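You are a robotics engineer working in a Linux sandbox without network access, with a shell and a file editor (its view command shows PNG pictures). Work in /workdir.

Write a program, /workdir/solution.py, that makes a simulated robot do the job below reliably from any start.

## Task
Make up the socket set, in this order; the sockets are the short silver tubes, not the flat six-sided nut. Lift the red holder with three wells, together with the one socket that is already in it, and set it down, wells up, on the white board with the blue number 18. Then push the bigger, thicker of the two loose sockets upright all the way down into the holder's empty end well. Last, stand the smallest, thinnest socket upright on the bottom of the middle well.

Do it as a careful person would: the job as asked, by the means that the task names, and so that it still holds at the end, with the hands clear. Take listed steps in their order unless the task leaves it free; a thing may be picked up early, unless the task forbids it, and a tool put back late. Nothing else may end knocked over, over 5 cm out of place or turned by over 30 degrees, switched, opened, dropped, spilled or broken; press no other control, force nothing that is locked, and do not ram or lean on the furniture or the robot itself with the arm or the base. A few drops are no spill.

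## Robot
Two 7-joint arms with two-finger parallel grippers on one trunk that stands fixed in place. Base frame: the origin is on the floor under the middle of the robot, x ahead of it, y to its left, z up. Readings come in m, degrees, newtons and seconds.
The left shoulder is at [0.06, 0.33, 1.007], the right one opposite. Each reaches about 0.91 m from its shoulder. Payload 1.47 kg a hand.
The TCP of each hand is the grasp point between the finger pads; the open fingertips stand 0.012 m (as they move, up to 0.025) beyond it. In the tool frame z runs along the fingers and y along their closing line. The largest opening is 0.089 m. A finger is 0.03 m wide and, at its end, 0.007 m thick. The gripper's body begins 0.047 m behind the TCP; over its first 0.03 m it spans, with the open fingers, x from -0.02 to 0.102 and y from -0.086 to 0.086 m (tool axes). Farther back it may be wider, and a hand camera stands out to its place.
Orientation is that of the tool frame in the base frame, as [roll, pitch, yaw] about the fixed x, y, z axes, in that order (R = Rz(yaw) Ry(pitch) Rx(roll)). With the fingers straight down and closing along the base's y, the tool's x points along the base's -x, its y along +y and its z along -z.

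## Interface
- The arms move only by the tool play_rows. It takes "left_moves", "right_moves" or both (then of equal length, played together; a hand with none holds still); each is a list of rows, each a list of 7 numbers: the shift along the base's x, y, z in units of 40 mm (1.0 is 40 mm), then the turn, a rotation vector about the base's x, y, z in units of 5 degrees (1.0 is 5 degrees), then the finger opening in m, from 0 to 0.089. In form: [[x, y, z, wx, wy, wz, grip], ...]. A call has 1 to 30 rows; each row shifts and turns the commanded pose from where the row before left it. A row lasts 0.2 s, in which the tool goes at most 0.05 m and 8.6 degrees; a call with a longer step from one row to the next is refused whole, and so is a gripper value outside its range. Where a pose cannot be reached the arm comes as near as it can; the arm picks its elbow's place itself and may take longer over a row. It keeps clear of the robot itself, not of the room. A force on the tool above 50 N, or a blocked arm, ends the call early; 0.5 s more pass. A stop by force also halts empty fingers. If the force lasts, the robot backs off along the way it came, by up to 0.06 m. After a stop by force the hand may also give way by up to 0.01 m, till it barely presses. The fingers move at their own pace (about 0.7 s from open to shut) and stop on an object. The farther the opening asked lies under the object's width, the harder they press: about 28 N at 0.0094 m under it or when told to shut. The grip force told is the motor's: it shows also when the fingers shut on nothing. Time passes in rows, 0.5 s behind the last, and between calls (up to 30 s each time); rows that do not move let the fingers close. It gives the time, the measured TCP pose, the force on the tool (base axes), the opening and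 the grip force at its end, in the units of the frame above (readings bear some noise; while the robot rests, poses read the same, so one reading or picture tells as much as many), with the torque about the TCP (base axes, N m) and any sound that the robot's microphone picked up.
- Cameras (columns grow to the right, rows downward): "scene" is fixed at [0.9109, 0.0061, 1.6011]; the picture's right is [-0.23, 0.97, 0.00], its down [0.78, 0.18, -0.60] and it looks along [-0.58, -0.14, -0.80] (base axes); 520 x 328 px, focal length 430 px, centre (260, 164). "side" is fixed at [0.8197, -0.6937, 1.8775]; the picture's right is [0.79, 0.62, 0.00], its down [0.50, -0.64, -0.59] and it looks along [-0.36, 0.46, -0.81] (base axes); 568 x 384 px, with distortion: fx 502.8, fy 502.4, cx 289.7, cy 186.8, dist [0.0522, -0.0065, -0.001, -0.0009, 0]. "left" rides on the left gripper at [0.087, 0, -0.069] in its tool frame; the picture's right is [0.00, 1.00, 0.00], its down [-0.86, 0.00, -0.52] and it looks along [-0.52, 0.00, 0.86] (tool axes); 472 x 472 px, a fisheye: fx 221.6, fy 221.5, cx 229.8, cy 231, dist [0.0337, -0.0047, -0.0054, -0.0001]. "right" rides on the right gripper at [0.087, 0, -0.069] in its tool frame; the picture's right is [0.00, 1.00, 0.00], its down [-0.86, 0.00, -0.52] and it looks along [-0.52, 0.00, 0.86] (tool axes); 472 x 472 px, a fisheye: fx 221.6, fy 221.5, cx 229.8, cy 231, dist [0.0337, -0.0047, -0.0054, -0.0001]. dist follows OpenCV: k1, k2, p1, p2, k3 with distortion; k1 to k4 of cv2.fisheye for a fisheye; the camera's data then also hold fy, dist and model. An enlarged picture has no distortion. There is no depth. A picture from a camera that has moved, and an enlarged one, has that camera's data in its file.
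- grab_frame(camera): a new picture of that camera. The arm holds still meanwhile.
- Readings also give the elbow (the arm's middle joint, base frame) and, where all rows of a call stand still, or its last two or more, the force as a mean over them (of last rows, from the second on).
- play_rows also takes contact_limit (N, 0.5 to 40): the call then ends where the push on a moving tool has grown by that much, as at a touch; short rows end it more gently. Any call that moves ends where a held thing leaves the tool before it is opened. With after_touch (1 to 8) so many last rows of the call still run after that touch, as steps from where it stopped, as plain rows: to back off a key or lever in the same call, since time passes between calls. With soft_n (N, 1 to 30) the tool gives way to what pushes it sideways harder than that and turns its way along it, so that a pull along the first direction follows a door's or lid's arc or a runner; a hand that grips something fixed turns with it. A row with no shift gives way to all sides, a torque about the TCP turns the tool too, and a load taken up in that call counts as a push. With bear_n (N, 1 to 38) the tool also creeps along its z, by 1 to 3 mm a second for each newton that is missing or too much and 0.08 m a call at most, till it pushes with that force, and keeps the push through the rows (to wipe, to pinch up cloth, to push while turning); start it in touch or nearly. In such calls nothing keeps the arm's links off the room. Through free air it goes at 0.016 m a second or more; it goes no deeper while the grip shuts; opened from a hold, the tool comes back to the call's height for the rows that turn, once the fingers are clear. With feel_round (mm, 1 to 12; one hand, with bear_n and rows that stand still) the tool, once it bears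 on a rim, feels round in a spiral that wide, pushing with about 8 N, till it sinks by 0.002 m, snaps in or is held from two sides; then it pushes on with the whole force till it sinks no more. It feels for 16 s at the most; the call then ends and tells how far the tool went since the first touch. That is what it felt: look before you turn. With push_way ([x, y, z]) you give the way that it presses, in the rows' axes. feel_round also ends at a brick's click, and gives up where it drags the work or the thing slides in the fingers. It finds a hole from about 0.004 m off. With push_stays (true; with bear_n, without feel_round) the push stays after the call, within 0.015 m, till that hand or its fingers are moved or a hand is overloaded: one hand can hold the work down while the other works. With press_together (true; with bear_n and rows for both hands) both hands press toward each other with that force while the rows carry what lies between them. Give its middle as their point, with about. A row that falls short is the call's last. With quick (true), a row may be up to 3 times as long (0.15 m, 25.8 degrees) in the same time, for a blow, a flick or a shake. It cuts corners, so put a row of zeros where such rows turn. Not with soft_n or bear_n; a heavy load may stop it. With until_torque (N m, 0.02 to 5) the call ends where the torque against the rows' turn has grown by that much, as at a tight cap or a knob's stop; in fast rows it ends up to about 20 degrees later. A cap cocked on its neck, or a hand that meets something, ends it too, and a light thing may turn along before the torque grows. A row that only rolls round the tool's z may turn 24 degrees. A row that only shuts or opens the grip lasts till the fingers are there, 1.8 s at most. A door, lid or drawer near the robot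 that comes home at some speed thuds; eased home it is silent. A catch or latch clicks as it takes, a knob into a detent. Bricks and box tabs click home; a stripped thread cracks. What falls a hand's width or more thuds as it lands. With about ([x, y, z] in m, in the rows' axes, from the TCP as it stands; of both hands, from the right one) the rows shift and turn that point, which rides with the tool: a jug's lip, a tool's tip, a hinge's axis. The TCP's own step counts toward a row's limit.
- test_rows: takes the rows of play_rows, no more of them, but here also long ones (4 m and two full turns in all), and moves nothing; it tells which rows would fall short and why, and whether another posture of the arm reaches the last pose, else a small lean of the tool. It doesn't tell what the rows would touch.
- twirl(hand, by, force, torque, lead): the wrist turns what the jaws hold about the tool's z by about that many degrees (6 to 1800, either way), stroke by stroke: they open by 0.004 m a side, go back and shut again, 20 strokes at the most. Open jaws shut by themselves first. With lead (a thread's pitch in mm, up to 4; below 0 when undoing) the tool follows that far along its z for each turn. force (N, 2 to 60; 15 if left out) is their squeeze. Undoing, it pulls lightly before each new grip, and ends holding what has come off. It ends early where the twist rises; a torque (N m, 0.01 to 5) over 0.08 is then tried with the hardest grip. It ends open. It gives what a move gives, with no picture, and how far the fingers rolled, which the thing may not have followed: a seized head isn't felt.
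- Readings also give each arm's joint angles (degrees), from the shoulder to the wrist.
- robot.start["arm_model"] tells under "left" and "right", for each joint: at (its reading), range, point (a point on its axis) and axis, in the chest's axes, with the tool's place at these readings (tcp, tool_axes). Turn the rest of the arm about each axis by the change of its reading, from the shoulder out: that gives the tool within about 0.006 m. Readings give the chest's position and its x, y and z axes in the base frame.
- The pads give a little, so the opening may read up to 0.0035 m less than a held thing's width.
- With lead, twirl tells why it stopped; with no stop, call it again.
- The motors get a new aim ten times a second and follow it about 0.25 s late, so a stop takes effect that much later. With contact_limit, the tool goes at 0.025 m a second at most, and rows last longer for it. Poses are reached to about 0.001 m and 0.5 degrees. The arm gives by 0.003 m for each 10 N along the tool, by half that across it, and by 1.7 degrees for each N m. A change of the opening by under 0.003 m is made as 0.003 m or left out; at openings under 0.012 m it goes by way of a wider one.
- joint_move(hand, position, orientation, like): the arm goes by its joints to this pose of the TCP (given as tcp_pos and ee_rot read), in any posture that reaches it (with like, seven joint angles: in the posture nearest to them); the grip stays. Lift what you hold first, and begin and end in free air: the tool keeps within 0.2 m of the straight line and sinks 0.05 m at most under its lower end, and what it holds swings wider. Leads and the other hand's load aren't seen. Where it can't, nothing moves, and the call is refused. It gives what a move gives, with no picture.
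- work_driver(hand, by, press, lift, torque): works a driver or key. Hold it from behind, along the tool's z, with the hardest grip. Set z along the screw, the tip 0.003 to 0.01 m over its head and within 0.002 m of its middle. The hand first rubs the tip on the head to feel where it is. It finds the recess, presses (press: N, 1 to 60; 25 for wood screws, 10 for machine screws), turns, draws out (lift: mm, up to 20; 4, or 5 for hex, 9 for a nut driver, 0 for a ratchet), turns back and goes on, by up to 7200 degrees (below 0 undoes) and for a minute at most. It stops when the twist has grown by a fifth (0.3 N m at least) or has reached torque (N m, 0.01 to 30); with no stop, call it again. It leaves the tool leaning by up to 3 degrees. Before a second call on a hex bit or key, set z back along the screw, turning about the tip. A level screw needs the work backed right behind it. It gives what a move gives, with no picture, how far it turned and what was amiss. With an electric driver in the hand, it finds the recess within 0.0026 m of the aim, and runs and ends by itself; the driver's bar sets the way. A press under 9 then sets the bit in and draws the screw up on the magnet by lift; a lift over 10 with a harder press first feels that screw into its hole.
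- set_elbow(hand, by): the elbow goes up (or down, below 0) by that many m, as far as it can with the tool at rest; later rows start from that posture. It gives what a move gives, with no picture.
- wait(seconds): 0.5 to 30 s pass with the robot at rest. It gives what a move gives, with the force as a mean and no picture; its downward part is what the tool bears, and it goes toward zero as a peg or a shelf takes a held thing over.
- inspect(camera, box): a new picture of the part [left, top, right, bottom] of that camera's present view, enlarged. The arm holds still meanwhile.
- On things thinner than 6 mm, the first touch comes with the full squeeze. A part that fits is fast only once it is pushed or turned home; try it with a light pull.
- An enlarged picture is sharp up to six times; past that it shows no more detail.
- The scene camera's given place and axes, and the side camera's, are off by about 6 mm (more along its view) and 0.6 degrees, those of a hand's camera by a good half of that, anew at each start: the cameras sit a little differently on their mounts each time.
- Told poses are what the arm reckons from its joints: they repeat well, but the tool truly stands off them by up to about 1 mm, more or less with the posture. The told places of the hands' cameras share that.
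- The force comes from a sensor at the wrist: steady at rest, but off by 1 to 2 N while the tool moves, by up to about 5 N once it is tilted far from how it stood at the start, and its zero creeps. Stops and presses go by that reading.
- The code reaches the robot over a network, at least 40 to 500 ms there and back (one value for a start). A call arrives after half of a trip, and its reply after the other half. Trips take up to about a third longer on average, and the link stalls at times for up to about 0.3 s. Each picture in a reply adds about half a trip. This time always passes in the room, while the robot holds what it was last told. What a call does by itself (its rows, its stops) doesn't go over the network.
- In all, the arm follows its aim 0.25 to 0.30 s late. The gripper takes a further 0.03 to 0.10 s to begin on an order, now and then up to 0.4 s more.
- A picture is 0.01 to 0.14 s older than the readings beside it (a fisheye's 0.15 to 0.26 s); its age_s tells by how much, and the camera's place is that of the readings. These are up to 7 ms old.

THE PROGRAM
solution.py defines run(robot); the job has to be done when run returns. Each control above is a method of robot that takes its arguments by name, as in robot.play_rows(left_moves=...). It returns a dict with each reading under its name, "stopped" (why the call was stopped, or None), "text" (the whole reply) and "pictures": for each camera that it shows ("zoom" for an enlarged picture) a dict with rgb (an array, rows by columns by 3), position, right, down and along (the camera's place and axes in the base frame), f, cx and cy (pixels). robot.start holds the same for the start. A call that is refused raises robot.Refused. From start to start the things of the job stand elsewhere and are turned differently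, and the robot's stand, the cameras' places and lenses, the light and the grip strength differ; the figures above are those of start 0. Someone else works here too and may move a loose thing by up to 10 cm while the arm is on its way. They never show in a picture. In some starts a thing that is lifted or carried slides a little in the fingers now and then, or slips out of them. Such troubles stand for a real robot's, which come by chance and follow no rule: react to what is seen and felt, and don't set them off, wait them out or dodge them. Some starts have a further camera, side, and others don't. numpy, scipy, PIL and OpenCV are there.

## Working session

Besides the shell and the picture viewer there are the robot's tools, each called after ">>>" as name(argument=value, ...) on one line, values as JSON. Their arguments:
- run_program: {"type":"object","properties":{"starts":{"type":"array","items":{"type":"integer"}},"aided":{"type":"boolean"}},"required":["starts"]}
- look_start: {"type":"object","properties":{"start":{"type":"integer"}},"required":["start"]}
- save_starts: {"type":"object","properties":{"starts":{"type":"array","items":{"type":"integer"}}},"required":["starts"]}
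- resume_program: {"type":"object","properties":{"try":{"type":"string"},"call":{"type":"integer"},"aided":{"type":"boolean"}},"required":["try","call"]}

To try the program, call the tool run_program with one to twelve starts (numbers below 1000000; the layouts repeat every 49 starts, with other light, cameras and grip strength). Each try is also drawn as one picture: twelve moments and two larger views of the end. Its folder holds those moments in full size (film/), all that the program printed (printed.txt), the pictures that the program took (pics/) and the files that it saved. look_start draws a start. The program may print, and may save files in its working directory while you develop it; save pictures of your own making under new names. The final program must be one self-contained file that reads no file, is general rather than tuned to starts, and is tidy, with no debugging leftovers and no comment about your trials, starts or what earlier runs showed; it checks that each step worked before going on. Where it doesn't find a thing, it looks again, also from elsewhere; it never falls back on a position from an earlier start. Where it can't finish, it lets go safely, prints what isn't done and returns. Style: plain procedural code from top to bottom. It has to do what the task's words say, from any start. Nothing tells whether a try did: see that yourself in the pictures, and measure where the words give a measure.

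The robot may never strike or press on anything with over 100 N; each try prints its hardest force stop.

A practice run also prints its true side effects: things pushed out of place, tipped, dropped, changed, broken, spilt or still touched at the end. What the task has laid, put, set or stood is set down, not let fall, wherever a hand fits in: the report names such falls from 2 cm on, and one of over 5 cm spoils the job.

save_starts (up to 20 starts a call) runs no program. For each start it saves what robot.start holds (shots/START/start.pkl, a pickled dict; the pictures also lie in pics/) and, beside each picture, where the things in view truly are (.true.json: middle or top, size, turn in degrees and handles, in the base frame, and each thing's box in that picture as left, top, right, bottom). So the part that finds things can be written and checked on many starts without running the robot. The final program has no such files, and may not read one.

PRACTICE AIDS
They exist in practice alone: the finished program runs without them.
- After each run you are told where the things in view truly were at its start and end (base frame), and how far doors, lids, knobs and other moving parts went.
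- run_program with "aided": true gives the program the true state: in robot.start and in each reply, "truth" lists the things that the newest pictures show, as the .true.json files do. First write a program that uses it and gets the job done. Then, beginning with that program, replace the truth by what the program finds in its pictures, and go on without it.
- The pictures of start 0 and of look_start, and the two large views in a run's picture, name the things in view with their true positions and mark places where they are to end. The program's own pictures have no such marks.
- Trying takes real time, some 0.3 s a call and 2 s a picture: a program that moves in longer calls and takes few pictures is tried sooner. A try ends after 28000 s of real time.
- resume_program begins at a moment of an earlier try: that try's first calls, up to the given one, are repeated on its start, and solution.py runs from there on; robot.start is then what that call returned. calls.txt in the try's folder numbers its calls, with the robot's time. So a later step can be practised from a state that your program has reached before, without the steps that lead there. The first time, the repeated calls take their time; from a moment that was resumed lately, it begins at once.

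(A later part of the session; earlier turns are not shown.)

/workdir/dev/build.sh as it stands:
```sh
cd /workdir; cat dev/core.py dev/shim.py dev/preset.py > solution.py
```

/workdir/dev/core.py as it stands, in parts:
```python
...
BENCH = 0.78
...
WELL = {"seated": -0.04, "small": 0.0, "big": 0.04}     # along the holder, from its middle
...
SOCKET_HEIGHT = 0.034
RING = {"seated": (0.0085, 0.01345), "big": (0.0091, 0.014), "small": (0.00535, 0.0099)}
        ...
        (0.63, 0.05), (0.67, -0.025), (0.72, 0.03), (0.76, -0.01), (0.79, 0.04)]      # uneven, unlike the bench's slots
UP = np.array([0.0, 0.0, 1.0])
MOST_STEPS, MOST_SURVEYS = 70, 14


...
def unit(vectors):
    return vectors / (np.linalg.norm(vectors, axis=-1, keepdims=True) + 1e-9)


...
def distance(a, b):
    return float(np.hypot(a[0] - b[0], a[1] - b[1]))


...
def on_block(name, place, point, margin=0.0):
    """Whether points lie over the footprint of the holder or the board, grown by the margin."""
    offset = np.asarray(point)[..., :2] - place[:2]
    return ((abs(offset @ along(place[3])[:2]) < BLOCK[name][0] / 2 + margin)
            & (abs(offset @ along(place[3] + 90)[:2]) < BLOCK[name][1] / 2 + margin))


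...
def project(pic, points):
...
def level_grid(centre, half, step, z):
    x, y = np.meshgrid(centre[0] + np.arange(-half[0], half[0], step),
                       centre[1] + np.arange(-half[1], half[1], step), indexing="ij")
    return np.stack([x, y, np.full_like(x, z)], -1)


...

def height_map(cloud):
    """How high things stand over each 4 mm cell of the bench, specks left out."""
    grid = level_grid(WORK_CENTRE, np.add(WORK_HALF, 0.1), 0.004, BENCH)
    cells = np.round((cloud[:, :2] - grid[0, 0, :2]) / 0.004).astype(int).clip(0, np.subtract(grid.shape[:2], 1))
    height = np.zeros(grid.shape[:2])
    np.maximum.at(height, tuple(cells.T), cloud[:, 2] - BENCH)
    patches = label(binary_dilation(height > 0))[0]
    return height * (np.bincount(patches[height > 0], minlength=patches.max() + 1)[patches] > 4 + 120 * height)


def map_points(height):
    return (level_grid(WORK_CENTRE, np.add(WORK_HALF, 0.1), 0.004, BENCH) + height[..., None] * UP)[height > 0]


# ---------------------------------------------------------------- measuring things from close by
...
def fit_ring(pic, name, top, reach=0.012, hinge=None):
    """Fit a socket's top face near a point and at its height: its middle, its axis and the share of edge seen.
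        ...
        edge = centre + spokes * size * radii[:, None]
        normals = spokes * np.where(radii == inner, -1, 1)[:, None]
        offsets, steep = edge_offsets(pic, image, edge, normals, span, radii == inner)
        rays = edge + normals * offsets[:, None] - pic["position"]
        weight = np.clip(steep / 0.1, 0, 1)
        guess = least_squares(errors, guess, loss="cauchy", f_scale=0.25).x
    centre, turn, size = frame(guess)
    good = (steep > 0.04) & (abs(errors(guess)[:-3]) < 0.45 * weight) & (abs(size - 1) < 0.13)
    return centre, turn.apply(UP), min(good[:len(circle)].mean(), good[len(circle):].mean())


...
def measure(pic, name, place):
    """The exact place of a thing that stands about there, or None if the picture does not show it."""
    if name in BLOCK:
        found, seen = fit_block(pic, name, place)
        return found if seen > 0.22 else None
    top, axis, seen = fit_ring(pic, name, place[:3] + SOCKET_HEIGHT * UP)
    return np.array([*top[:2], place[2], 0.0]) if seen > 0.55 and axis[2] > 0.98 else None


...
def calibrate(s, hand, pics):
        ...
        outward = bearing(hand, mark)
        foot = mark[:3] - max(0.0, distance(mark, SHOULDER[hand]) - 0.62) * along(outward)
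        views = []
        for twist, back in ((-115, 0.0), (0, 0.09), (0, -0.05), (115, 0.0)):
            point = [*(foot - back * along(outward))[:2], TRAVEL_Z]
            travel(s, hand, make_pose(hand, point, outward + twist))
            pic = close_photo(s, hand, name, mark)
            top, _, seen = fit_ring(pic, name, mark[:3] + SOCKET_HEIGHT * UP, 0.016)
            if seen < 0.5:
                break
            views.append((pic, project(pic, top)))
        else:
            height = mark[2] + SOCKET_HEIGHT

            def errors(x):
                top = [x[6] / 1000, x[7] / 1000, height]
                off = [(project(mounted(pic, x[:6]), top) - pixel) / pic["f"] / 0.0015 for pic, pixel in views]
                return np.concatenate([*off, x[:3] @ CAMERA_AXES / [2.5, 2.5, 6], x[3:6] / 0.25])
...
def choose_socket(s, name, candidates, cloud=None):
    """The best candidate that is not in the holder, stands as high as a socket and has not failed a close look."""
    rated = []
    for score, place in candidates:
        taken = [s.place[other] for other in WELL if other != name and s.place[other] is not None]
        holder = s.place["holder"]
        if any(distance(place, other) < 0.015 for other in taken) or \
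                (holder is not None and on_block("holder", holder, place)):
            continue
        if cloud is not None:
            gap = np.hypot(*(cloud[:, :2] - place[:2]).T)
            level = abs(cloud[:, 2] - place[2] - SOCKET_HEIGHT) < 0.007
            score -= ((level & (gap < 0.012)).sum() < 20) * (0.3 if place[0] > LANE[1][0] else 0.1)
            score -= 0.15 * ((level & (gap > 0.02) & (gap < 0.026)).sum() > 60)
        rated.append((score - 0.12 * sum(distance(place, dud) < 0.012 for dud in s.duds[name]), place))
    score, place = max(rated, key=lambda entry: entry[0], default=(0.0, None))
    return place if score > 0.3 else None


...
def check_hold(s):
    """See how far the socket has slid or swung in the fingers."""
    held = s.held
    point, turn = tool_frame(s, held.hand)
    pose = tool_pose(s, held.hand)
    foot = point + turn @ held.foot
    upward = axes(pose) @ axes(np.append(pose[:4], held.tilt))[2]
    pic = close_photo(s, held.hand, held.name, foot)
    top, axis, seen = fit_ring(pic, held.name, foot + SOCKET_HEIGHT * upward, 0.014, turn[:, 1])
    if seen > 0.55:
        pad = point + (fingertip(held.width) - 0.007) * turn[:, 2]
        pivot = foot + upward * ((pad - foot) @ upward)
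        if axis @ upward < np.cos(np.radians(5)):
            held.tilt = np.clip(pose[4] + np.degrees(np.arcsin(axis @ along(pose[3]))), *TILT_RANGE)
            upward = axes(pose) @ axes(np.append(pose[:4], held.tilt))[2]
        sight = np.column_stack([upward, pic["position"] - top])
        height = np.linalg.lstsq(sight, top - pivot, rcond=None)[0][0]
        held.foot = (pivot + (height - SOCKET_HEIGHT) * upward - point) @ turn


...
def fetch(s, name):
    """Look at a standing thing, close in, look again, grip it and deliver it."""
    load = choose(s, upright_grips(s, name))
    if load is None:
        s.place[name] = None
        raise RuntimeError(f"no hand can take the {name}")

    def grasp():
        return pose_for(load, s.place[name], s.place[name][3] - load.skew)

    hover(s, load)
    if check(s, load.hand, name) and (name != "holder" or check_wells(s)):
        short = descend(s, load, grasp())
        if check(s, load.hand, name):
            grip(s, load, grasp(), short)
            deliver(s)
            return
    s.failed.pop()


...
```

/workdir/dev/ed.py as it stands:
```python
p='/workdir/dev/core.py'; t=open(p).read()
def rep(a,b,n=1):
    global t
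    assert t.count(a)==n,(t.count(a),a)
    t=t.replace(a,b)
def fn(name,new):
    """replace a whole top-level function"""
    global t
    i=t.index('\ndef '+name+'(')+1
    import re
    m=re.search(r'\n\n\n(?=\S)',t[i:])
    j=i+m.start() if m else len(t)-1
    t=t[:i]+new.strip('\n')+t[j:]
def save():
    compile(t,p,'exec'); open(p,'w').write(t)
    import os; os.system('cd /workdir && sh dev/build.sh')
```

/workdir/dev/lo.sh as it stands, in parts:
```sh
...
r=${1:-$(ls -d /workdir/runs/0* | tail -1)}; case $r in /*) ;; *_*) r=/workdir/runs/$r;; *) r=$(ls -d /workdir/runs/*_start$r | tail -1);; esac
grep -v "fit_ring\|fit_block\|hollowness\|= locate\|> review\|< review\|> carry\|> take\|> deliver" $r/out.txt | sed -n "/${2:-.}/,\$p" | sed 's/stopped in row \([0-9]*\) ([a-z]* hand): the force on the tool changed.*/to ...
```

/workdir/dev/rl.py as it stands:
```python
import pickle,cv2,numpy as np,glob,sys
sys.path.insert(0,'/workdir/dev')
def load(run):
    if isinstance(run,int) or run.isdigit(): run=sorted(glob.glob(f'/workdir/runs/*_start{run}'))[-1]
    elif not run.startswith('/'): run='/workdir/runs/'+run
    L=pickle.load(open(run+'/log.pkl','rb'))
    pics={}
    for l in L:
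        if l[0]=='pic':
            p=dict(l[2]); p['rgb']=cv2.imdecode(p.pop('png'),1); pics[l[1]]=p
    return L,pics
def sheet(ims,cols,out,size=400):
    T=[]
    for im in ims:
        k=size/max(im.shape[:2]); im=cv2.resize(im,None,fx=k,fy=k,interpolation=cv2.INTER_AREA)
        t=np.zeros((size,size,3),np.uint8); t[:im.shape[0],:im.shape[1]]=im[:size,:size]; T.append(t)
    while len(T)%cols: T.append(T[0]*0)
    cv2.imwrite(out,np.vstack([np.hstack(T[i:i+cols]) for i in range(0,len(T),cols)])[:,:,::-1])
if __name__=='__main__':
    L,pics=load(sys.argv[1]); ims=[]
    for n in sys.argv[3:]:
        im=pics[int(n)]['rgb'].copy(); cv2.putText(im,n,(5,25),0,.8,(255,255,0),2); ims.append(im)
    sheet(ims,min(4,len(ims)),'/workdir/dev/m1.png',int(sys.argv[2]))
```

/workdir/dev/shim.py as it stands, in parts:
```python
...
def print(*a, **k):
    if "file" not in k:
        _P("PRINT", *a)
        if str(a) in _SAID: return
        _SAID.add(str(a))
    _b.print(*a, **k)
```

```bash
cd /workdir/dev; cat > e1.py <<'E'
from ed import *
import ed
rep("min(good[:len(circle)].mean(), good[len(circle):].mean())","0.7 * good[:len(circle)].mean() + 0.3 * good[len(circle):].mean()")
rep("if seen > 0.55 and axis[2] > 0.98","if seen > RING_SEEN and axis[2] > 0.98")
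rep("            if seen < 0.5:\n","            if seen < RING_SEEN:\n")
rep("""    top, axis, seen = fit_ring(pic, held.name, foot + SOCKET_HEIGHT * upward, 0.014, turn[:, 1])
    if seen > 0.55:
""","""    top, axis, seen = max((fit_ring(pic, held.name, foot + (SOCKET_HEIGHT - slide) * upward, 0.01, turn[:, 1])
                           for slide in (0.0, 0.007, 0.014)), key=lambda fit: fit[2])
    if seen > RING_SEEN:
""")
rep("MOST_STEPS, MOST_SURVEYS = 70, 14\n","RING_SEEN = 0.6                                         # the least share of a socket's rim that counts as found\nMOST_STEPS, MOST_SURVEYS = 70, 14\n")
rep("""    if load is None:
        s.place[name] = None
        raise""","""    if load is None:
        s.duds[name].append(s.place[name])
        s.place[name] = None
        raise""")
rep('''    rated = []
    for score, place in candidates:
        taken = [s.place[other] for other in WELL if other != name and s.place[other] is not None]
        holder = s.place["holder"]
        if any(distance(place, other) < 0.015 for other in taken) or \\
                (holder is not None and on_block("holder", holder, place)):
            continue
''','''    holder = s.place["holder"]
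    taken = [s.place[other] for other in WELL if other != name and s.place[other] is not None]
    fixtures = [] if s.fixtures is None else map_points(s.fixtures * (s.fixtures > 0.02))
    rated = []
    for score, place in candidates:
        if any(distance(place, other) < 0.015 for other in taken) or \\
                (holder is not None and on_block("holder", holder, place)):
            continue
        score -= 0.2 * any(distance(place, point) < 0.004 for point in fixtures)
''')
save()
E
python e1.py; cat > t1.py <<'E'
import rl,core,time
from core import *
L,pics=rl.load('021_start25')
for l in L:
    if l[0]=='fit_ring' and len(l[2])>3:
        t=time.time(); name,top,_,h=l[2]
        print(l[1],[ (np.round(f[0],4).tolist(),round(f[1][2],3),round(f[2],2)) for f in (fit_ring(pics[l[1]],name,top-sl*UP,0.01,h) for sl in (0,.007,.014))],round(time.time()-t,1))
E
python t1.py
```

```text
180 [([0.4215, -0.1289, 0.8575], np.float64(1.0), np.float64(0.95)), ([0.4157, -0.1231, 0.8505], np.float64(1.0), np.float64(0.93)), ([0.4124, -0.1194, 0.8435], np.float64(0.949), np.float64(0.0))] 0.1
209 [([0.5768, -0.1573, 0.8417], np.float64(0.989), np.float64(0.47)), ([0.5781, -0.1593, 0.8347], np.float64(1.0), np.float64(0.89)), ([0.5763, -0.1577, 0.8277], np.float64(1.0), np.float64(0.0))] 0.1
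234 [([0.4534, -0.1637, 0.8566], np.float64(0.992), np.float64(0.0)), ([0.4419, -0.1508, 0.8496], np.float64(0.998), np.float64(0.91)), ([0.4465, -0.1557, 0.8426], np.float64(0.999), np.float64(0.92))] 0.1
243 [([0.4443, -0.1518, 0.8571], np.float64(1.0), np.float64(0.0)), ([0.4384, -0.1458, 0.8501], np.float64(1.0), np.float64(0.0)), ([0.4483, -0.155, 0.8431], np.float64(0.999), np.float64(0.88))] 0.1
253 [([0.4536, -0.1638, 0.8574], np.float64(0.998), np.float64(0.59)), ([0.4432, -0.151, 0.8504], np.float64(0.999), np.float64(0.91)), ([0.4479, -0.1558, 0.8434], np.float64(0.999), np.float64(0.92))] 0.1
261 [([0.4535, -0.1642, 0.8568], np.float64(0.998), np.float64(0.0)), ([0.4432, -0.1515, 0.8498], np.float64(0.999), np.float64(0.91)), ([0.4479, -0.1563, 0.8428], np.float64(0.999), np.float64(0.92))] 0.1
528 [([0.4485, -0.1573, 0.8561], np.float64(1.0), np.float64(0.97)), ([0.4427, -0.1517, 0.8491], np.float64(1.0), np.float64(0.96)), ([0.4369, -0.1461, 0.8421], np.float64(1.0), np.float64(0.0))] 0.1
```

```bash
cd /workdir/dev; cat > e1.py <<'E'
from ed import *
rep('''    fixtures = [] if s.fixtures is None else map_points(s.fixtures * (s.fixtures > 0.02))
''','')
rep('''        score -= 0.2 * any(distance(place, point) < 0.004 for point in fixtures)
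''','''        score -= 0.2 * (s.fixtures is not None and s.fixtures[map_cells(place)] > 0.02)
''')
fn("height_map",'''
def map_cells(points):
    return tuple(np.round((points[..., :2] - MAP[0, 0, :2]) / 0.004).astype(int).clip(0, np.subtract(MAP.shape[:2], 1)).T)


def height_map(cloud):
    """How high things stand over each 4 mm cell of the bench, specks left out."""
    height = np.zeros(MAP.shape[:2])
    np.maximum.at(height, map_cells(cloud), cloud[:, 2] - BENCH)
    patches = label(binary_dilation(height > 0))[0]
    return height * (np.bincount(patches[height > 0], minlength=patches.max() + 1)[patches] > 4 + 120 * height)
''')
fn("map_points",'''
def map_points(height):
    return (MAP + height[..., None] * UP)[height > 0]
''')
rep("UP = np.array([0.0, 0.0, 1.0])\n","MAP = np.stack(np.meshgrid(0.1 + 0.004 * np.arange(260), -0.68 + 0.004 * np.arange(300), [BENCH], indexing=\"ij\"), -1)[:, :, 0]\nUP = np.array([0.0, 0.0, 1.0])\n")
save()
E
python e1.py; python -c "
import core,numpy as np
g=core.level_grid(core.WORK_CENTRE, np.add(core.WORK_HALF, 0.1), 0.004, core.BENCH); print(g.shape,core.MAP.shape,g[0,0],core.MAP[0,0],g[-1,-1],core.MAP[-1,-1], core.map_cells(np.array([.5,.1,0,0])))"; grep STEP ../runs/020_start1/out.txt; grep "places\|carry" ../runs/020_start1/out.txt
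```

```text
(260, 300, 3) (260, 300, 3) [ 0.1  -0.68  0.78] [ 0.1  -0.68  0.78] [1.136 0.516 0.78 ] [1.136 0.516 0.78 ] (np.int64(100), np.int64(195))
   0.0  STEP after call 0 ['seated']
 126.5  STEP after call 70 ['seated']
 193.2  STEP after call 92 ['seated']
 241.8  STEP after call 117 ['big', 'seated']
 259.3  STEP after call 125 ['big', 'seated']
 299.5  STEP after call 147 ['big', 'seated', 'small']
 126.5  places {'board': '[0.4500 -0.1360 0.7800 180.0]', 'holder': '[0.4620 0.1840 0.7800 40.0]', 'big': '[0.4350 0.0320 0.7800 0.0000]', 'small': '[0.6450 0.1280 0.7800 0.0000]', 'seated': 'None'}
 182.9    carry -> (30, [0.4500 -0.1360 0.7920 30.0])
 226.4    carry -> (210.4, [0.4833 -0.1167 0.7950 0.0000])
 288.1    carry -> (30.24, [0.4484 -0.1356 0.7950 0.0000])
```

```bash
cd /workdir; cat > dev/preset.py <<'E'
LOAD=("020_start1",70); DROPS=[("holder","goal",-0.008,0,0.078,0)]
E
sh dev/build.sh
```

```text
(no output)
```

>>> resume_program(try="020_start1", call=70, aided=true)

```text
start 1: the program ran to its end; ended at 574 s after 246 calls; force stops 0; side effects: none; picture: runs/022_start1/film.png
truly, at the start (base frame, m): socket holder middle [0.462, 0.183, 0.788], turned 130.0 degrees; number board middle [0.45, -0.136, 0.786], turned 1.0 degrees; socket middle [0.435, 0.031, 0.797], turned -145.0 degrees; near socket well top [0.493, 0.209, 0.783], turned 130.0 degrees; socket middle [0.645, 0.126, 0.797], turned -80.0 degrees; middle socket well top [0.462, 0.183, 0.783], turned 130.0 degrees; socket middle [0.431, 0.157, 0.8], turned 130.0 degrees; nut middle [0.66, -0.08, 0.786], turned -90.0 degrees
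truly, at the end (base frame, m): socket holder middle [0.456, -0.136, 0.8], turned -151.0 degrees; number board middle [0.449, -0.134, 0.786], turned 2.0 degrees; socket middle [0.437, -0.101, 0.812], turned -165.0 degrees; near socket well top [0.437, -0.101, 0.795], turned -151.0 degrees; socket middle [0.455, -0.137, 0.813], turned -120.0 degrees; middle socket well top [0.456, -0.136, 0.795], turned -151.0 degrees
truly, parts that move: crane pump lever turns from 0 (shut) to 40 (open) degrees: -0 at the start, -0 to -0 on the way, -0 at the end; battery tester contact arm turns from 0 (shut) to 100 (open) degrees: 100 at the start, 100 to 100 on the way, 100 at the end; battery tester test button slides from 0 (shut) to 5 (open) mm: -0 at the start, -0 to -0 on the way, -0 at the end
Trouble: injected drop
The socket set is made up.
```

```bash
cd /workdir; grep -v "hollowness\|= locate\|> review\|< review\|> deliver" runs/022_start1/out.txt | sed -n '/INJECTED/,/fetch(big)/p' | sed 's/stopped in row \([0-9]*\) ([a-z]* hand): the force on the tool changed.*/touch/; s/(pic[0-9, pic]*)/pics/; s/  */ /g' | cut -c1-220 | head -70
```

```text
 164.1 INJECTED DROP
 164.1 PRINT Trouble: injected drop
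 164.1 > recover(1)
 165.6 > let_go()
 167.0 STEP after call 21 ['seated']
 167.0 > survey()
 181.0 truth ('socket holder', 0.04) ([0.45, -0.06, 0.8], 124.0, 0)
 181.0 truth ('socket', 0.025) ([0.422, -0.085, 0.815], 130.0, 49)
 233.0 = find_bumps(<(129192, 3)>) -> ((20, [0.3973 -0.0985 0.8080]), (13.5, [0.4906 -0.0182 0.8080]), (9, [0.4147 0.0333 0.8115])) 
 233.0 places {'board': '[0.4500 -0.1360 0.7800 180.0]', 'holder': '[0.4500 -0.0580 0.7800 32.0]', 'big': '[0.4350 0.0320 0.7800 0.0000]', 'small': '[0.6450 0.1280 0.7800 0.0000]', 'seated': 'None'}
 233.0 STEP after call 73 ['seated']
 233.0 > fetch(holder)
 262.7 = choose -> <holder left -148 15>15 D> 
 273.7 = fit_block(pic82, holder, [0.4500 -0.0580 0.7800 32.0]) -> ([0.4589 -0.0515 0.7800 34.2], 0.5) 
 273.7 = fit_ring(pic82, seated, [0.4258 -0.0740 0.8170]) -> ([0.4353 -0.0695 0.8170], [-0.0237 -0.0601 0.9979], 0.3208) 
 273.7 = fit_ring(pic82, seated, [0.4920 -0.0290 0.8170]) -> ([0.4939 -0.0176 0.8170], [0.0130 -0.0422 0.9990], 0.1437) 
 273.7 = check_wells() -> False 
 273.7 STEP after call 82 []
 273.7 > fetch(holder)
 273.7 = choose -> <holder left -146 18>18 D> 
 280.6 = fit_block(pic88, holder, [0.4589 -0.0515 0.7800 34.2]) -> ([0.4479 -0.0586 0.7800 34.2], 0.5) 
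 280.6 = check_wells() -> True 
 285.9 #90 left 4 [0.4468, -0.0602, 0.8144] F [0.0, 0.0, 1.1] w 0.064 touch
 285.9 = fit_block(pic91, holder, [0.4479 -0.0586 0.7800 34.2]) -> ([0.4483 -0.0575 0.7800 34.2], 0.5) 
 296.5 carry -> (300, [0.4500 -0.1360 0.7920 120.0])
 296.5 truth ('socket holder', 0.04) ([0.452, -0.137, 0.84], -150.0, 0)
 296.5 truth ('number board', 0.2) ([0.448, -0.133, 0.786], 2.0, 0)
 296.5 truth ('socket', 0.025) ([0.472, -0.169, 0.854], -149.0, 61)
 296.5 = fit_block(pic97, board, [0.4500 -0.1360 0.7800 180.0]) -> ([0.4545 -0.1363 0.7800 179.3], 0.2812) 
 296.5 > set_down(300, [0.4545 -0.1363 0.7920 120.0])
 304.0 #99 left 8 [0.456, -0.1365, 0.8182] F [0.4, -0.6, 0.4] w 0.04 touch
 308.4 truth ('socket holder', 0.04) ([0.457, -0.138, 0.8], -151.0, 0)
 308.4 truth ('number board', 0.2) ([0.449, -0.134, 0.786], 2.0, 0)
 308.4 truth ('socket', 0.025) ([0.476, -0.171, 0.814], -149.0, 61)
 308.4 = fit_block(pic103, holder, [0.4545 -0.1363 0.7920 120.0]) -> ([0.4565 -0.1373 0.7920 119.4], 0.8281) 
 308.4 = check_wells() -> True 
 308.4 = fit_block(pic104, board, [0.4545 -0.1363 0.7800 179.3]) -> ([0.4448 -0.1366 0.7800 179.4], 0.4375) 
 308.4 STEP after call 104 []
 308.4 > retrieve(seated)
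 308.4 > survey()
 367.6 = find_bumps(<(115953, 3)>) -> ((33, [0.4735 -0.1663 0.8203]), (12.5, [0.4660 -0.0850 0.7975]), (12, [0.4053 -0.0968 0.8045]), (9, [0.3840 -0.1622 0.7975]), (9, [0.4193 0.0227 0.8150])) 
 367.6 places {'board': '[0.4448 -0.1366 0.7800 179.4]', 'holder': '[0.4565 -0.1373 0.7920 119.4]', 'big': '[0.4350 0.0320 0.7800 0.0000]', 'small': '[0.6450 0.1280 0.7800 0.0000]', 'seated': 'None'}
 367.6 > examine(seated, [0.4735 -0.1663 0.8143])
 367.6 > look_around([0.4735 -0.1663 0.8143])
 406.7 < look_around -> pics 
 406.7 = fit_tube(pics, seated, [0.4735 -0.1663 0.8143]) -> (0.339, [0.4757 -0.1702 0.8124], [0.7056 0.5071 0.4950]) [1.1s]
 406.7 > stand_up(seated, [0.4757 -0.1702 0.8124], [0.7056 0.5071 0.4950])
 417.3 = choose -> <seated left -144 60>-0 D> 
 435.0 #170 left 4 [0.4842, -0.1639, 0.8373] F [-0.9, -0.4, 0.9] w 0.0424 
 449.4 carry -> (299.4, [0.4761 -0.1722 0.7950 0.0000])
 449.4 truth ('socket', 0.025) ([0.476, -0.173, 0.841], -63.0, 1)
 449.4 = fit_block(pic178, holder, [0.4565 -0.1373 0.7920 119.4]) -> ([0.4578 -0.1370 0.7920 121.1], 0.2344) 
 449.4 > insert(301.1)
 449.4 = fit_ring(pic179, seated, [0.4760 -0.1720 0.8568], 0.01, [-0.8712 -0.4909 0.0017]) -> ([0.4750 -0.1709 0.8568], [-0.0020 0.0045 1.0000], 0.95) 
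 449.4 = fit_ring(pic179, seated, [0.4760 -0.1720 0.8498], 0.01, [-0.8712 -0.4909 0.0017]) -> ([0.4701 -0.1625 0.8498], [-0.0033 0.0055 1.0000], 0.9437) 
 449.4 = fit_ring(pic179, seated, [0.4760 -0.1720 0.8428], 0.01, [-0.8712 -0.4909 0.0017]) -> ([0.4681 -0.1706 0.8428], [0.1505 -0.0973 0.9838], 0.3625) 
 449.4 held middle [0.4760 -0.1719 0.8408]
 456.6 #181 left 4 [0.4868, -0.1851, 0.8322] F [-0.8, -0.2, 1.5] w 0.0252 touch
 460.9 #182 left 22 [0.4864, -0.1849, 0.832] F [-0.3, -0.1, 1.1] w 0.0252 touch
 465.7 < insert -> True 
 465.7 < examine -> True [1.9s]
 465.7 STEP after call 185 ['seated']
 465.7 > fetch(big)
```

```bash
cd /workdir; cat > dev/preset.py <<'E'
LOAD=("020_start1",70); DROPS=[("holder","goal",-0.008,0,0.083,0,-28)]
E
sh dev/build.sh; cat > dev/lg.sh <<'E'
#!/bin/sh
# lg.sh run from to n : log with fits
grep -v "hollowness\|= locate\|> review\|< review\|> deliver\|look_around\|let_go" /workdir/runs/$1/out.txt | sed -n "/$2/,/$3/p" | sed 's/stopped in row \([0-9]*\) ([a-z]* hand): the force on the tool changed.*/touch/; s/(pic[0-9, pic]*)/pics/; s/  */ /g' | cut -c1-200 | head -${4:-60}
E
```

```text
(no output)
```

>>> resume_program(try="020_start1", call=70, aided=true)

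```text
start 1: the program ran to its end; ended at 2987 s after 1566 calls; force stops 0; side effects: table socket tipped; table socket was pushed out of place; picture: runs/023_start1/film.png
truly, at the start (base frame, m): socket holder middle [0.462, 0.183, 0.788], turned 130.0 degrees; number board middle [0.45, -0.136, 0.786], turned 1.0 degrees; socket middle [0.435, 0.031, 0.797], turned -145.0 degrees; near socket well top [0.493, 0.209, 0.783], turned 130.0 degrees; socket middle [0.645, 0.126, 0.797], turned -80.0 degrees; middle socket well top [0.462, 0.183, 0.783], turned 130.0 degrees; socket middle [0.431, 0.157, 0.8], turned 130.0 degrees; nut middle [0.66, -0.08, 0.786], turned -90.0 degrees
truly, at the end (base frame, m): socket holder middle [0.447, -0.127, 0.8], turned 120.0 degrees; number board middle [0.45, -0.128, 0.786], turned 0.0 degrees; socket middle [0.435, 0.031, 0.797], turned -145.0 degrees; near socket well top [0.482, -0.107, 0.795], turned 120.0 degrees; socket middle [0.645, 0.126, 0.797], turned -80.0 degrees; middle socket well top [0.447, -0.127, 0.795], turned 120.0 degrees
truly, parts that move: crane pump lever turns from 0 (shut) to 40 (open) degrees: -0 at the start, -0 to -0 on the way, -0 at the end; battery tester test button slides from 0 (shut) to 5 (open) mm: -0 at the start, -0 to -0 on the way, -0 at the end; battery tester contact arm turns from 0 (shut) to 100 (open) degrees: 100 at the start, 100 to 100 on the way, 100 at the end
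Trouble: injected drop
Not done: setting the holder with its socket on the board; pushing the big socket down in the end well; standing the small socket in the middle well; the last check
```

```bash
cd /workdir; sh dev/lg.sh 023_start1 INJECTED XXX 75
```

```text
 163.6 INJECTED DROP
 163.6 PRINT Trouble: injected drop
 163.6 > recover(1)
 166.6 STEP after call 21 ['seated']
 166.6 > survey()
 180.6 truth ('socket holder', 0.04) ([0.454, -0.051, 0.795], 91.0, 22)
 180.6 truth ('socket', 0.025) ([0.415, 0.006, 0.797], -89.0, 180)
 233.0 = find_bumps(<(132300, 3)>) -> ((39.5, [0.4120 0.0084 0.8150]), (24.5, [0.5027 -0.0594 0.8080]), (19, [0.3966 -0.0687 0.8080]), (15, [0.4486 -0.0642 0.8080]), (11, [0.6335 0.1156 0.8080])) 
 233.0 places {'board': '[0.4500 -0.1360 0.7800 180.0]', 'holder': '[0.4540 -0.0500 0.7800 0.0000]', 'big': '[0.4350 0.0320 0.7800 0.0000]', 'small': '[0.6450 0.1280 0.7800 0.0000]', 'seated': 'None'}
 233.0 STEP after call 73 ['seated']
 233.0 > fetch(holder)
 233.0 = choose -> <holder right 0 10>10 D> 
 253.6 = fit_block(pic78, holder, [0.4540 -0.0500 0.7800 0.0000]) -> ([0.4545 -0.0506 0.7800 0.8976], 0.3125) 
 253.6 = fit_ring(pic78, seated, [0.4145 -0.0512 0.8170]) -> ([0.4112 -0.0566 0.8170], [0.0340 0.0093 0.9994], 0.3792) 
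 253.6 = fit_ring(pic78, seated, [0.4945 -0.0500 0.8170]) -> ([0.4865 -0.0546 0.8170], [0.0152 0.0085 0.9998], 0.2625) 
 253.6 = check_wells() -> False 
 253.6 STEP after call 78 []
 253.6 > fetch(holder)
 253.6 = choose -> <holder right 1 8>8 D> 
 260.3 = fit_block(pic84, holder, [0.4545 -0.0506 0.7800 0.8976]) -> ([0.4542 -0.0507 0.7800 0.8843], 0.375) 
 260.3 = check_wells() -> True 
 265.5 #86 right 4 [0.4105, -0.0513, 0.8134] F [-0.9, 0.3, 0.8] w 0.064 touch
 265.5 truth ('socket holder', 0.04) ([0.454, -0.051, 0.795], 91.0, 21)
 265.5 truth ('socket', 0.025) ([0.415, 0.008, 0.797], -90.0, 180)
 265.5 = fit_block(pic87, holder, [0.4542 -0.0507 0.7800 0.8843]) -> ([0.4553 -0.0505 0.7800 0.8367], 0.25) 
 274.1 carry -> (30, [0.4500 -0.1360 0.7920 30.0])
 274.1 truth ('socket holder', 0.04) ([0.449, -0.134, 0.837], 121.0, 24)
 274.1 truth ('number board', 0.2) ([0.45, -0.128, 0.786], 0.0, 0)
 274.1 = fit_block(pic93, board, [0.4500 -0.1360 0.7800 180.0]) -> ([0.4471 -0.1299 0.7800 179.3], 0.5312) 
 274.1 > set_down(30, [0.4471 -0.1299 0.7920 30.0])
 280.4 #95 right 8 [0.4116, -0.1485, 0.8262] F [-0.1, 0.6, 0.6] w 0.0432 touch
 284.8 truth ('socket holder', 0.04) ([0.447, -0.127, 0.8], 120.0, 0)
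 284.8 = fit_block(pic99, holder, [0.4471 -0.1299 0.7920 30.0]) -> ([0.4474 -0.1261 0.7920 30.1], 0.5) 
 284.8 = check_wells() -> True 
 284.8 = fit_block(pic100, board, [0.4471 -0.1299 0.7800 179.3]) -> ([0.4526 -0.1296 0.7800 178.6], 0.5625) 
 284.8 STEP after call 100 []
 284.8 > retrieve(seated)
 284.8 > survey()
 352.2 = find_bumps(<(109741, 3)>) -> ((44, [0.4103 0.0095 0.8150]), (17, [0.3821 -0.1584 0.8045]), (12, [0.4416 -0.0946 0.8080]), (9, [0.6389 0.1149 0.8115])) 
 352.2 places {'board': '[0.4526 -0.1296 0.7800 178.6]', 'holder': '[0.4474 -0.1261 0.7920 30.1]', 'big': '[0.4350 0.0320 0.7800 0.0000]', 'small': '[0.6450 0.1280 0.7800 0.0000]', 'seated': 'None'}
 352.2 > examine(seated, [0.4103 0.0095 0.8090])
 386.2 = fit_tube(pics, seated, [0.4103 0.0095 0.8090]) -> (0.1775, [0.4098 0.0121 0.7988], [-0.3833 0.3967 -0.8341]) [1.1s]
 386.2 < examine -> False [1.2s]
 386.2 > examine(seated, [0.3821 -0.1584 0.7985])
 409.7 = fit_tube(pics, seated, [0.3821 -0.1584 0.7985]) -> (0.1145, [0.3716 -0.1486 0.8004], [-0.0155 -0.9993 -0.0326]) [1.3s]
 409.7 < examine -> False [1.4s]
 409.7 > examine(seated, [0.4416 -0.0946 0.8020])
 431.3 = fit_tube(pics, seated, [0.4416 -0.0946 0.8020]) -> (0.1362, [0.4521 -0.0781 0.7962], [-0.8549 -0.5163 0.0513]) 
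 431.3 < examine -> False [1.0s]
 431.3 > examine(seated, [0.6389 0.1149 0.8055])
 452.1 = fit_tube(pics, seated, [0.6389 0.1149 0.8055]) -> (0.1338, [0.6177 0.1109 0.8022], [-0.9989 -0.0217 -0.0406]) [1.3s]
 452.1 < examine -> False [1.3s]
 452.1 > examine(seated, [0.4128 -0.1462 0.8100])
 463.8 = fit_tube(pics, seated, [0.4128 -0.1462 0.8100]) -> (0.1201, [0.4274 -0.1729 0.8064], [0.8635 0.5042 0.0121]) [1.2s]
 463.8 < examine -> False [1.3s]
 463.8 > examine(seated, [0.4474 -0.1261 0.8100])
 484.3 = fit_tube(pics, seated, [0.4474 -0.1261 0.8100]) -> (0.07421, [0.4262 -0.1039 0.8154], [-0.4249 -0.0444 -0.9041]) 
 484.3 < examine -> False [1.0s]
 484.3 > examine(seated, [0.4820 -0.1060 0.8100])
 492.9 = fit_tube(pics, seated, [0.4820 -0.1060 0.8100]) -> (0.116, [0.5067 -0.0941 0.8024], [0.2788 -0.9593 0.0439]) 
 492.9 < examine -> False [1.0s]
 492.9 STEP after call 213 []
 492.9 > retrieve(seated)
 492.9 > survey()
 558.5 = find_bumps(<(110084, 3)>) -> ((43.5, [0.4119 0.0082 0.8150]), (17, [0.4128 -0.1044 0.7975]), (15.5, [0.5080 -0.0895 0.8010]), (12, [0.3849 -0.1607 0.8045]), (12, [0.4585 -0.0853 0.8045])) 
 558.5 places {'board': '[0.4526 -0.1296 0.7800 178.6]', 'holder': '[0.4474 -0.1261 0.7920 30.1]', 'big': '[0.4350 0.0320 0.7800 0.0000]', 'small': '[0.6450 0.1280 0.7800 0.0000]', 'seated': 'None'}
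 558.5 > examine(seated, [0.4119 0.0082 0.8090])
 590.7 = fit_tube(pics, seated, [0.4119 0.0082 0.8090]) -> (0.2299, [0.4134 0.0082 0.7950], [0.0325 -0.0582 -0.9978]) 
 590.7 < examine -> False [1.1s]
 590.7 > examine(seated, [0.4128 -0.1044 0.7915])
 613.1 unwound left [108, 13, -74, 115, 14, 62, -23] [25, -13, 3, 109, 0, 84, 27]
 618.7 = fit_tube(pics, seated, [0.4128 -0.1044 0.7915]) -> (0.1078, [0.3976 -0.1222 0.7975], [0.9064 0.0298 -0.4213]) [1.1s]
 618.7 < examine -> False [1.2s]
 618.7 > examine(seated, [0.5080 -0.0895 0.7950])
 639.1 = fit_tube(pics, seated, [0.5080 -0.0895 0.7950]) -> (0.1223, [0.5066 -0.1000 0.7919], [0.0179 -0.9995 -0.0241]) 
```

View /workdir/runs/023_start1/film.png

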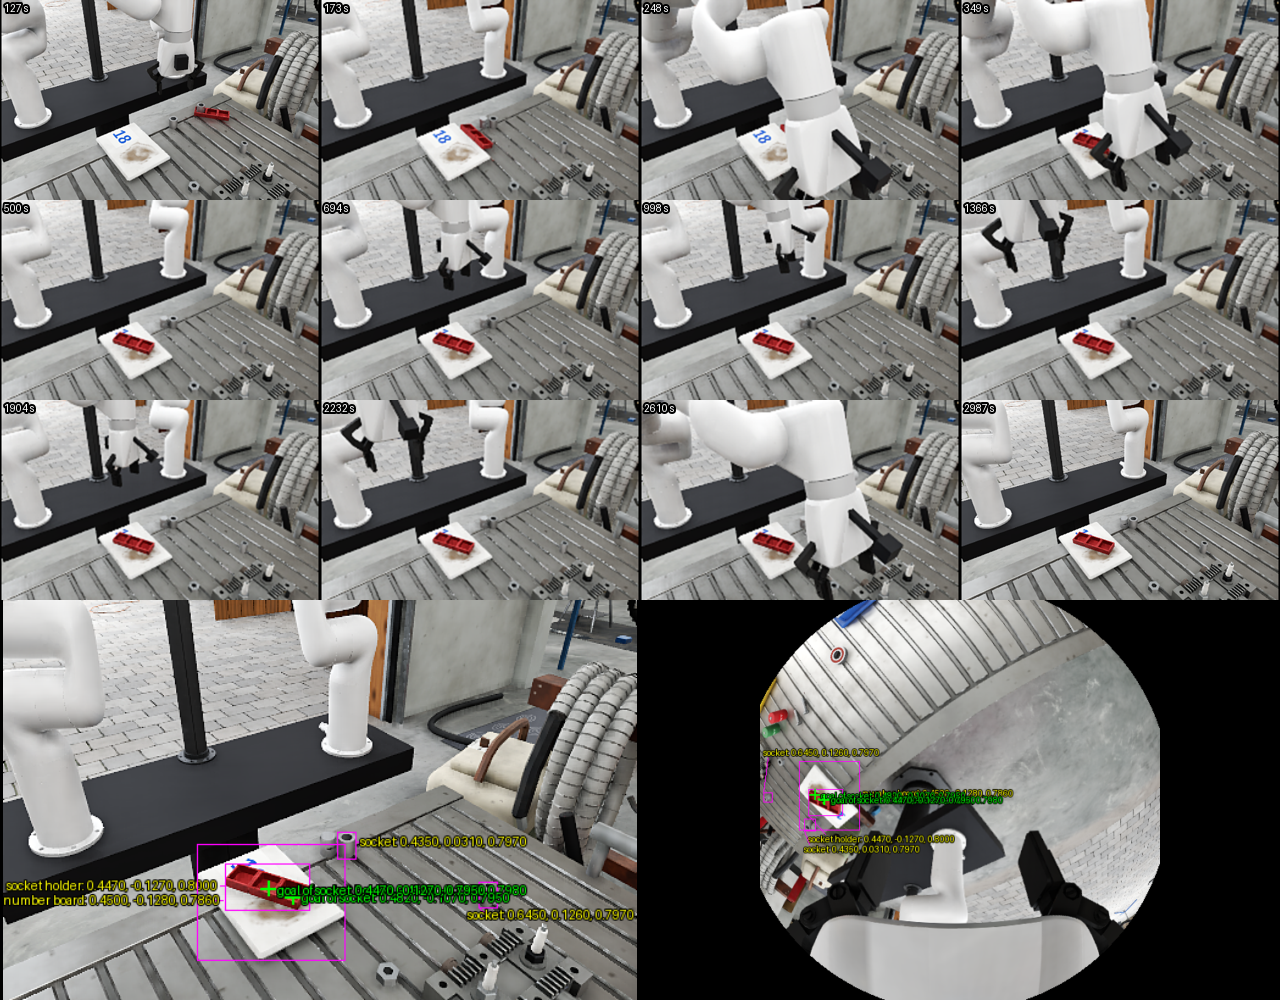

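```bash
cd /workdir/dev; python - <<'E'
import rl,cv2
L,p=rl.load('023_start1')
T=[l for l in L if l[0]=='fit_tube']
print([(l[1],round(l[3][0],2)) for l in T if abs(l[2][1][0]-.412)<.01 and abs(l[2][1][1]-.008)<.01])
ims=[p[n]['rgb'] for l in (T[0],T[7]) for n in l[1]]
rl.sheet(ims,4,'m1.png',330)
E
```

```text
[([155, 157, 159], np.float64(0.18)), ([267, 269, 271], np.float64(0.23)), ([379, 381, 383], np.float64(0.2)), ([493, 495, 497], np.float64(0.22)), ([603, 607, 609], np.float64(0.22)), ([717, 719, 721], np.float64(0.22)), ([827, 829, 831], np.float64(0.22)), ([937, 939, 941], np.float64(0.19)), ([1049, 1051, 1053], np.float64(0.21)), ([1161, 1165, 1167], np.float64(0.18)), ([1275, 1277, 1279], np.float64(0.18)), ([1385, 1387, 1389], np.float64(0.22)), ([1501, 1503, 1505], np.float64(0.23))]
```

View /workdir/dev/m1.png

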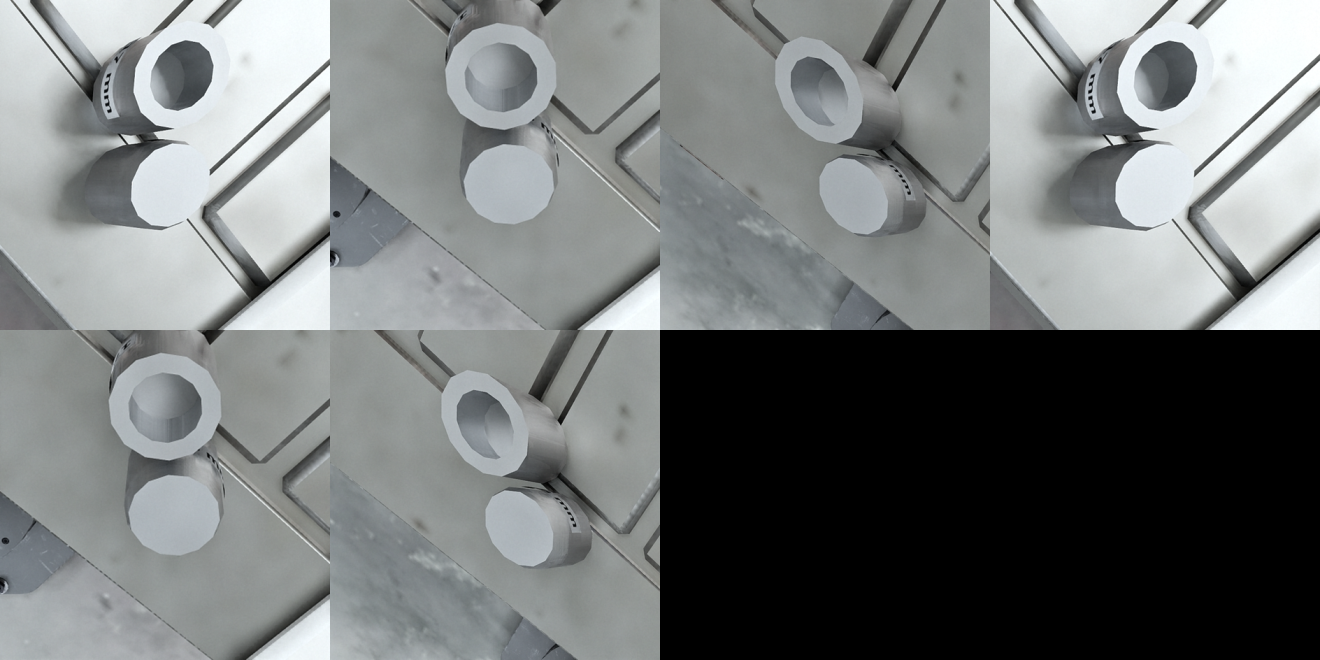

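```bash
cd /workdir/dev; cat > tubes.py <<'E'
import rl,glob,pickle,numpy as np
out=[]
for run in sorted(glob.glob('/workdir/runs/01[4-9]*')+glob.glob('/workdir/runs/02*')):
    try: L,p=rl.load(run)
    except Exception: continue
    T=[l for l in L if l[0]=='fit_tube']
    if '023_' in run: T=T[:15]
    for l in T:
        try: out.append(dict(run=run.split('/')[-1],pics=[p[n] for n in l[1]],name=l[2][0],near=l[2][1],res=l[3]))
        except KeyError: pass
pickle.dump(out,open('tubes.pkl','wb'))
for i,o in enumerate(out): print(i,o['run'],o['name'],len(o['pics']),round(o['res'][0],3),o['res'][1].round(3),o['res'][2].round(2)) if o['res'][0]>.17 else None
E
python tubes.py; ls -la tubes.pkl
```

```text
0 014_start6 big 4 0.35 [ 0.608 -0.07   0.792] [-0.06 -1.    0.03]
1 014_start6 big 3 0.189 [0.799 0.061 0.777] [ 1.   -0.01  0.03]
2 014_start6 big 3 0.263 [ 0.463 -0.192  0.792] [ 0.62  0.75 -0.2 ]
3 014_start6 big 3 0.223 [ 0.524 -0.199  0.799] [ 0.69 -0.3   0.66]
4 014_start6 big 3 0.353 [ 0.53  -0.201  0.795] [-0.64 -0.69  0.34]
5 014_start6 big 3 0.377 [ 0.504 -0.171  0.795] [-0.71 -0.71  0.02]
6 014_start6 big 4 0.338 [ 0.607 -0.07   0.791] [-0.02 -1.    0.01]
8 014_start6 big 3 0.278 [ 0.528 -0.202  0.79 ] [ 0.64  0.69 -0.34]
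9 014_start6 big 3 0.224 [ 0.542 -0.203  0.799] [ 0.76 -0.54 -0.35]
10 014_start6 big 3 0.385 [ 0.531 -0.2    0.794] [-0.7  -0.71  0.04]
11 014_start6 big 4 0.374 [ 0.608 -0.07   0.792] [-0.03 -1.    0.02]
12 014_start6 big 3 0.335 [ 0.46  -0.034  0.792] [-0.7   0.72 -0.  ]
14 014_start6 big 3 0.212 [ 0.467 -0.193  0.792] [ 0.75 -0.51 -0.43]
15 014_start6 big 3 0.175 [ 0.551 -0.18   0.79 ] [-0.14  0.64  0.75]
16 014_start6 big 3 0.347 [ 0.53  -0.202  0.796] [ 0.64  0.69 -0.33]
17 014_start6 big 3 0.335 [ 0.501 -0.169  0.804] [ 0.65  0.69 -0.31]
18 014_start6 big 3 0.337 [ 0.46  -0.034  0.792] [-0.69  0.72 -0.  ]
20 014_start6 big 3 0.268 [ 0.462 -0.193  0.792] [ 0.62  0.76 -0.22]
21 014_start6 big 3 0.386 [ 0.531 -0.199  0.793] [0.7  0.71 0.01]
22 014_start6 big 3 0.316 [ 0.459 -0.034  0.792] [-0.69  0.72  0.02]
23 014_start6 big 3 0.267 [ 0.471 -0.148  0.795] [-0.68  0.72  0.12]
25 014_start6 big 3 0.184 [ 0.503 -0.223  0.795] [ 0.57 -0.71 -0.41]
26 014_start6 big 3 0.372 [ 0.534 -0.202  0.795] [0.7  0.71 0.06]
27 015_start8 small 3 0.358 [ 0.462 -0.244  0.799] [-0.76 -0.65 -0.02]
28 015_start8 small 3 0.343 [ 0.462 -0.243  0.798] [-0.76 -0.65  0.01]
29 015_start8 small 3 0.304 [ 0.519 -0.158  0.789] [-0.94 -0.34  0.07]
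30 015_start8 small 3 0.301 [ 0.512 -0.168  0.79 ] [-0.97 -0.26  0.04]
31 015_start8 small 3 0.347 [ 0.511 -0.214  0.789] [ 1.    0.02 -0.01]
32 016_start3 seated 3 0.324 [0.424 0.178 0.803] [-0.84 -0.06  0.53]
33 018_start10 seated 3 0.442 [0.498 0.169 0.8  ] [0.02 0.02 1.  ]
34 018_start10 big 4 0.369 [ 0.589 -0.071  0.804] [-0.03  1.    0.02]
35 018_start10 big 3 0.387 [ 0.543 -0.226  0.793] [-0.94 -0.33 -0.01]
36 018_start10 big 3 0.362 [ 0.527 -0.226  0.792] [-0.83 -0.55  0.03]
37 018_start10 big 3 0.302 [ 0.559 -0.234  0.793] [-0.99 -0.15  0.07]
38 018_start10 big 3 0.361 [ 0.539 -0.22   0.793] [-0.77 -0.64  0.02]
39 018_start10 big 3 0.28 [ 0.558 -0.255  0.792] [-0.99 -0.15  0.07]
40 018_start14 big 2 0.371 [ 0.365 -0.095  0.792] [ 0.32 -0.95  0.01]
41 018_start17 big 3 0.325 [ 0.459 -0.037  0.793] [-0.9  -0.43  0.03]
42 018_start17 big 3 0.346 [ 0.453 -0.04   0.793] [-0.88 -0.47 -0.03]
43 018_start17 small 3 0.344 [ 0.862 -0.157  0.789] [ 0.14 -0.99  0.03]
44 018_start17 small 3 0.329 [ 0.862 -0.157  0.789] [ 0.15 -0.99  0.03]
45 018_start17 small 3 0.337 [ 0.862 -0.157  0.789] [ 0.16 -0.99  0.03]
46 018_start17 small 3 0.33 [ 0.862 -0.157  0.788] [ 0.14 -0.99  0.04]
47 018_start17 small 3 0.349 [ 0.862 -0.157  0.789] [ 0.13 -0.99  0.04]
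48 018_start17 small 3 0.349 [ 0.862 -0.157  0.788] [ 0.15 -0.99  0.04]
49 018_start17 small 3 0.348 [ 0.862 -0.157  0.788] [ 0.14 -0.99  0.04]
50 018_start17 small 3 0.341 [ 0.862 -0.157  0.788] [ 0.15 -0.99  0.02]
51 018_start17 small 3 0.369 [ 0.862 -0.157  0.788] [ 0.16 -0.99  0.03]
52 018_start17 small 3 0.3 [ 0.861 -0.157  0.788] [ 0.1  -0.99  0.05]
53 018_start17 small 3 0.319 [ 0.861 -0.157  0.789] [ 0.17 -0.99  0.04]
54 018_start17 small 3 0.359 [ 0.862 -0.157  0.789] [ 0.15 -0.99  0.04]
55 018_start20 big 3 0.291 [0.522 0.063 0.791] [-0.7   0.71  0.01]
56 021_start10 seated 3 0.423 [0.497 0.169 0.799] [0.01 0.02 1.  ]
57 021_start14 big 3 0.345 [ 0.412 -0.035  0.792] [ 0.54 -0.84 -0.  ]
58 021_start20 small 4 0.299 [0.684 0.083 0.788] [-0.73 -0.68  0.03]
59 021_start25 small 3 0.401 [ 0.455 -0.151  0.812] [0.54 0.53 0.66]
60 021_start25 small 3 0.435 [ 0.452 -0.161  0.812] [0.01 0.   1.  ]
61 022_start1 seated 3 0.339 [ 0.476 -0.17   0.812] [0.71 0.51 0.5 ]
62 023_start1 seated 3 0.177 [0.41  0.012 0.799] [-0.38  0.4  -0.83]
69 023_start1 seated 3 0.23 [0.413 0.008 0.795] [ 0.03 -0.06 -1.  ]
76 023_start1 seated 3 0.2 [0.411 0.012 0.799] [-0.36  0.37 -0.86]
-rw-r--r-- 1 agent agent 160554076 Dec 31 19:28 tubes.pkl
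```

```bash
cd /workdir/dev; cat > t2.py <<'E'
import pickle,rl,cv2
from core import *
T=pickle.load(open('tubes.pkl','rb'))
ims=[]
for i in (57,58,31,12):
    o=T[i]; _,c,a=o['res']
    p=min(o['pics'],key=lambda p:abs(unit(p['position']-c)@a))
    side=unit(np.cross(a,c-p['position'])); R=RING[o['name']][1]
    # rectified strip: along axis x, across y, 0.1 mm cells
    u,v=np.meshgrid(np.arange(-.024,.024,.0001),np.arange(-.02,.02,.0001))
    px=project(p,c+u[...,None]*a+v[...,None]*side).astype(np.float32)
    im=cv2.remap(p['rgb'],px[...,0],px[...,1],cv2.INTER_LINEAR)
    cv2.rectangle(im,(70,int(200-R*1e4)),(410,int(200+R*1e4)),(255,255,0),1); ims.append(im)
rl.sheet(ims,2,'m1.png',480)
E
python t2.py
```

```text
(no output)
```

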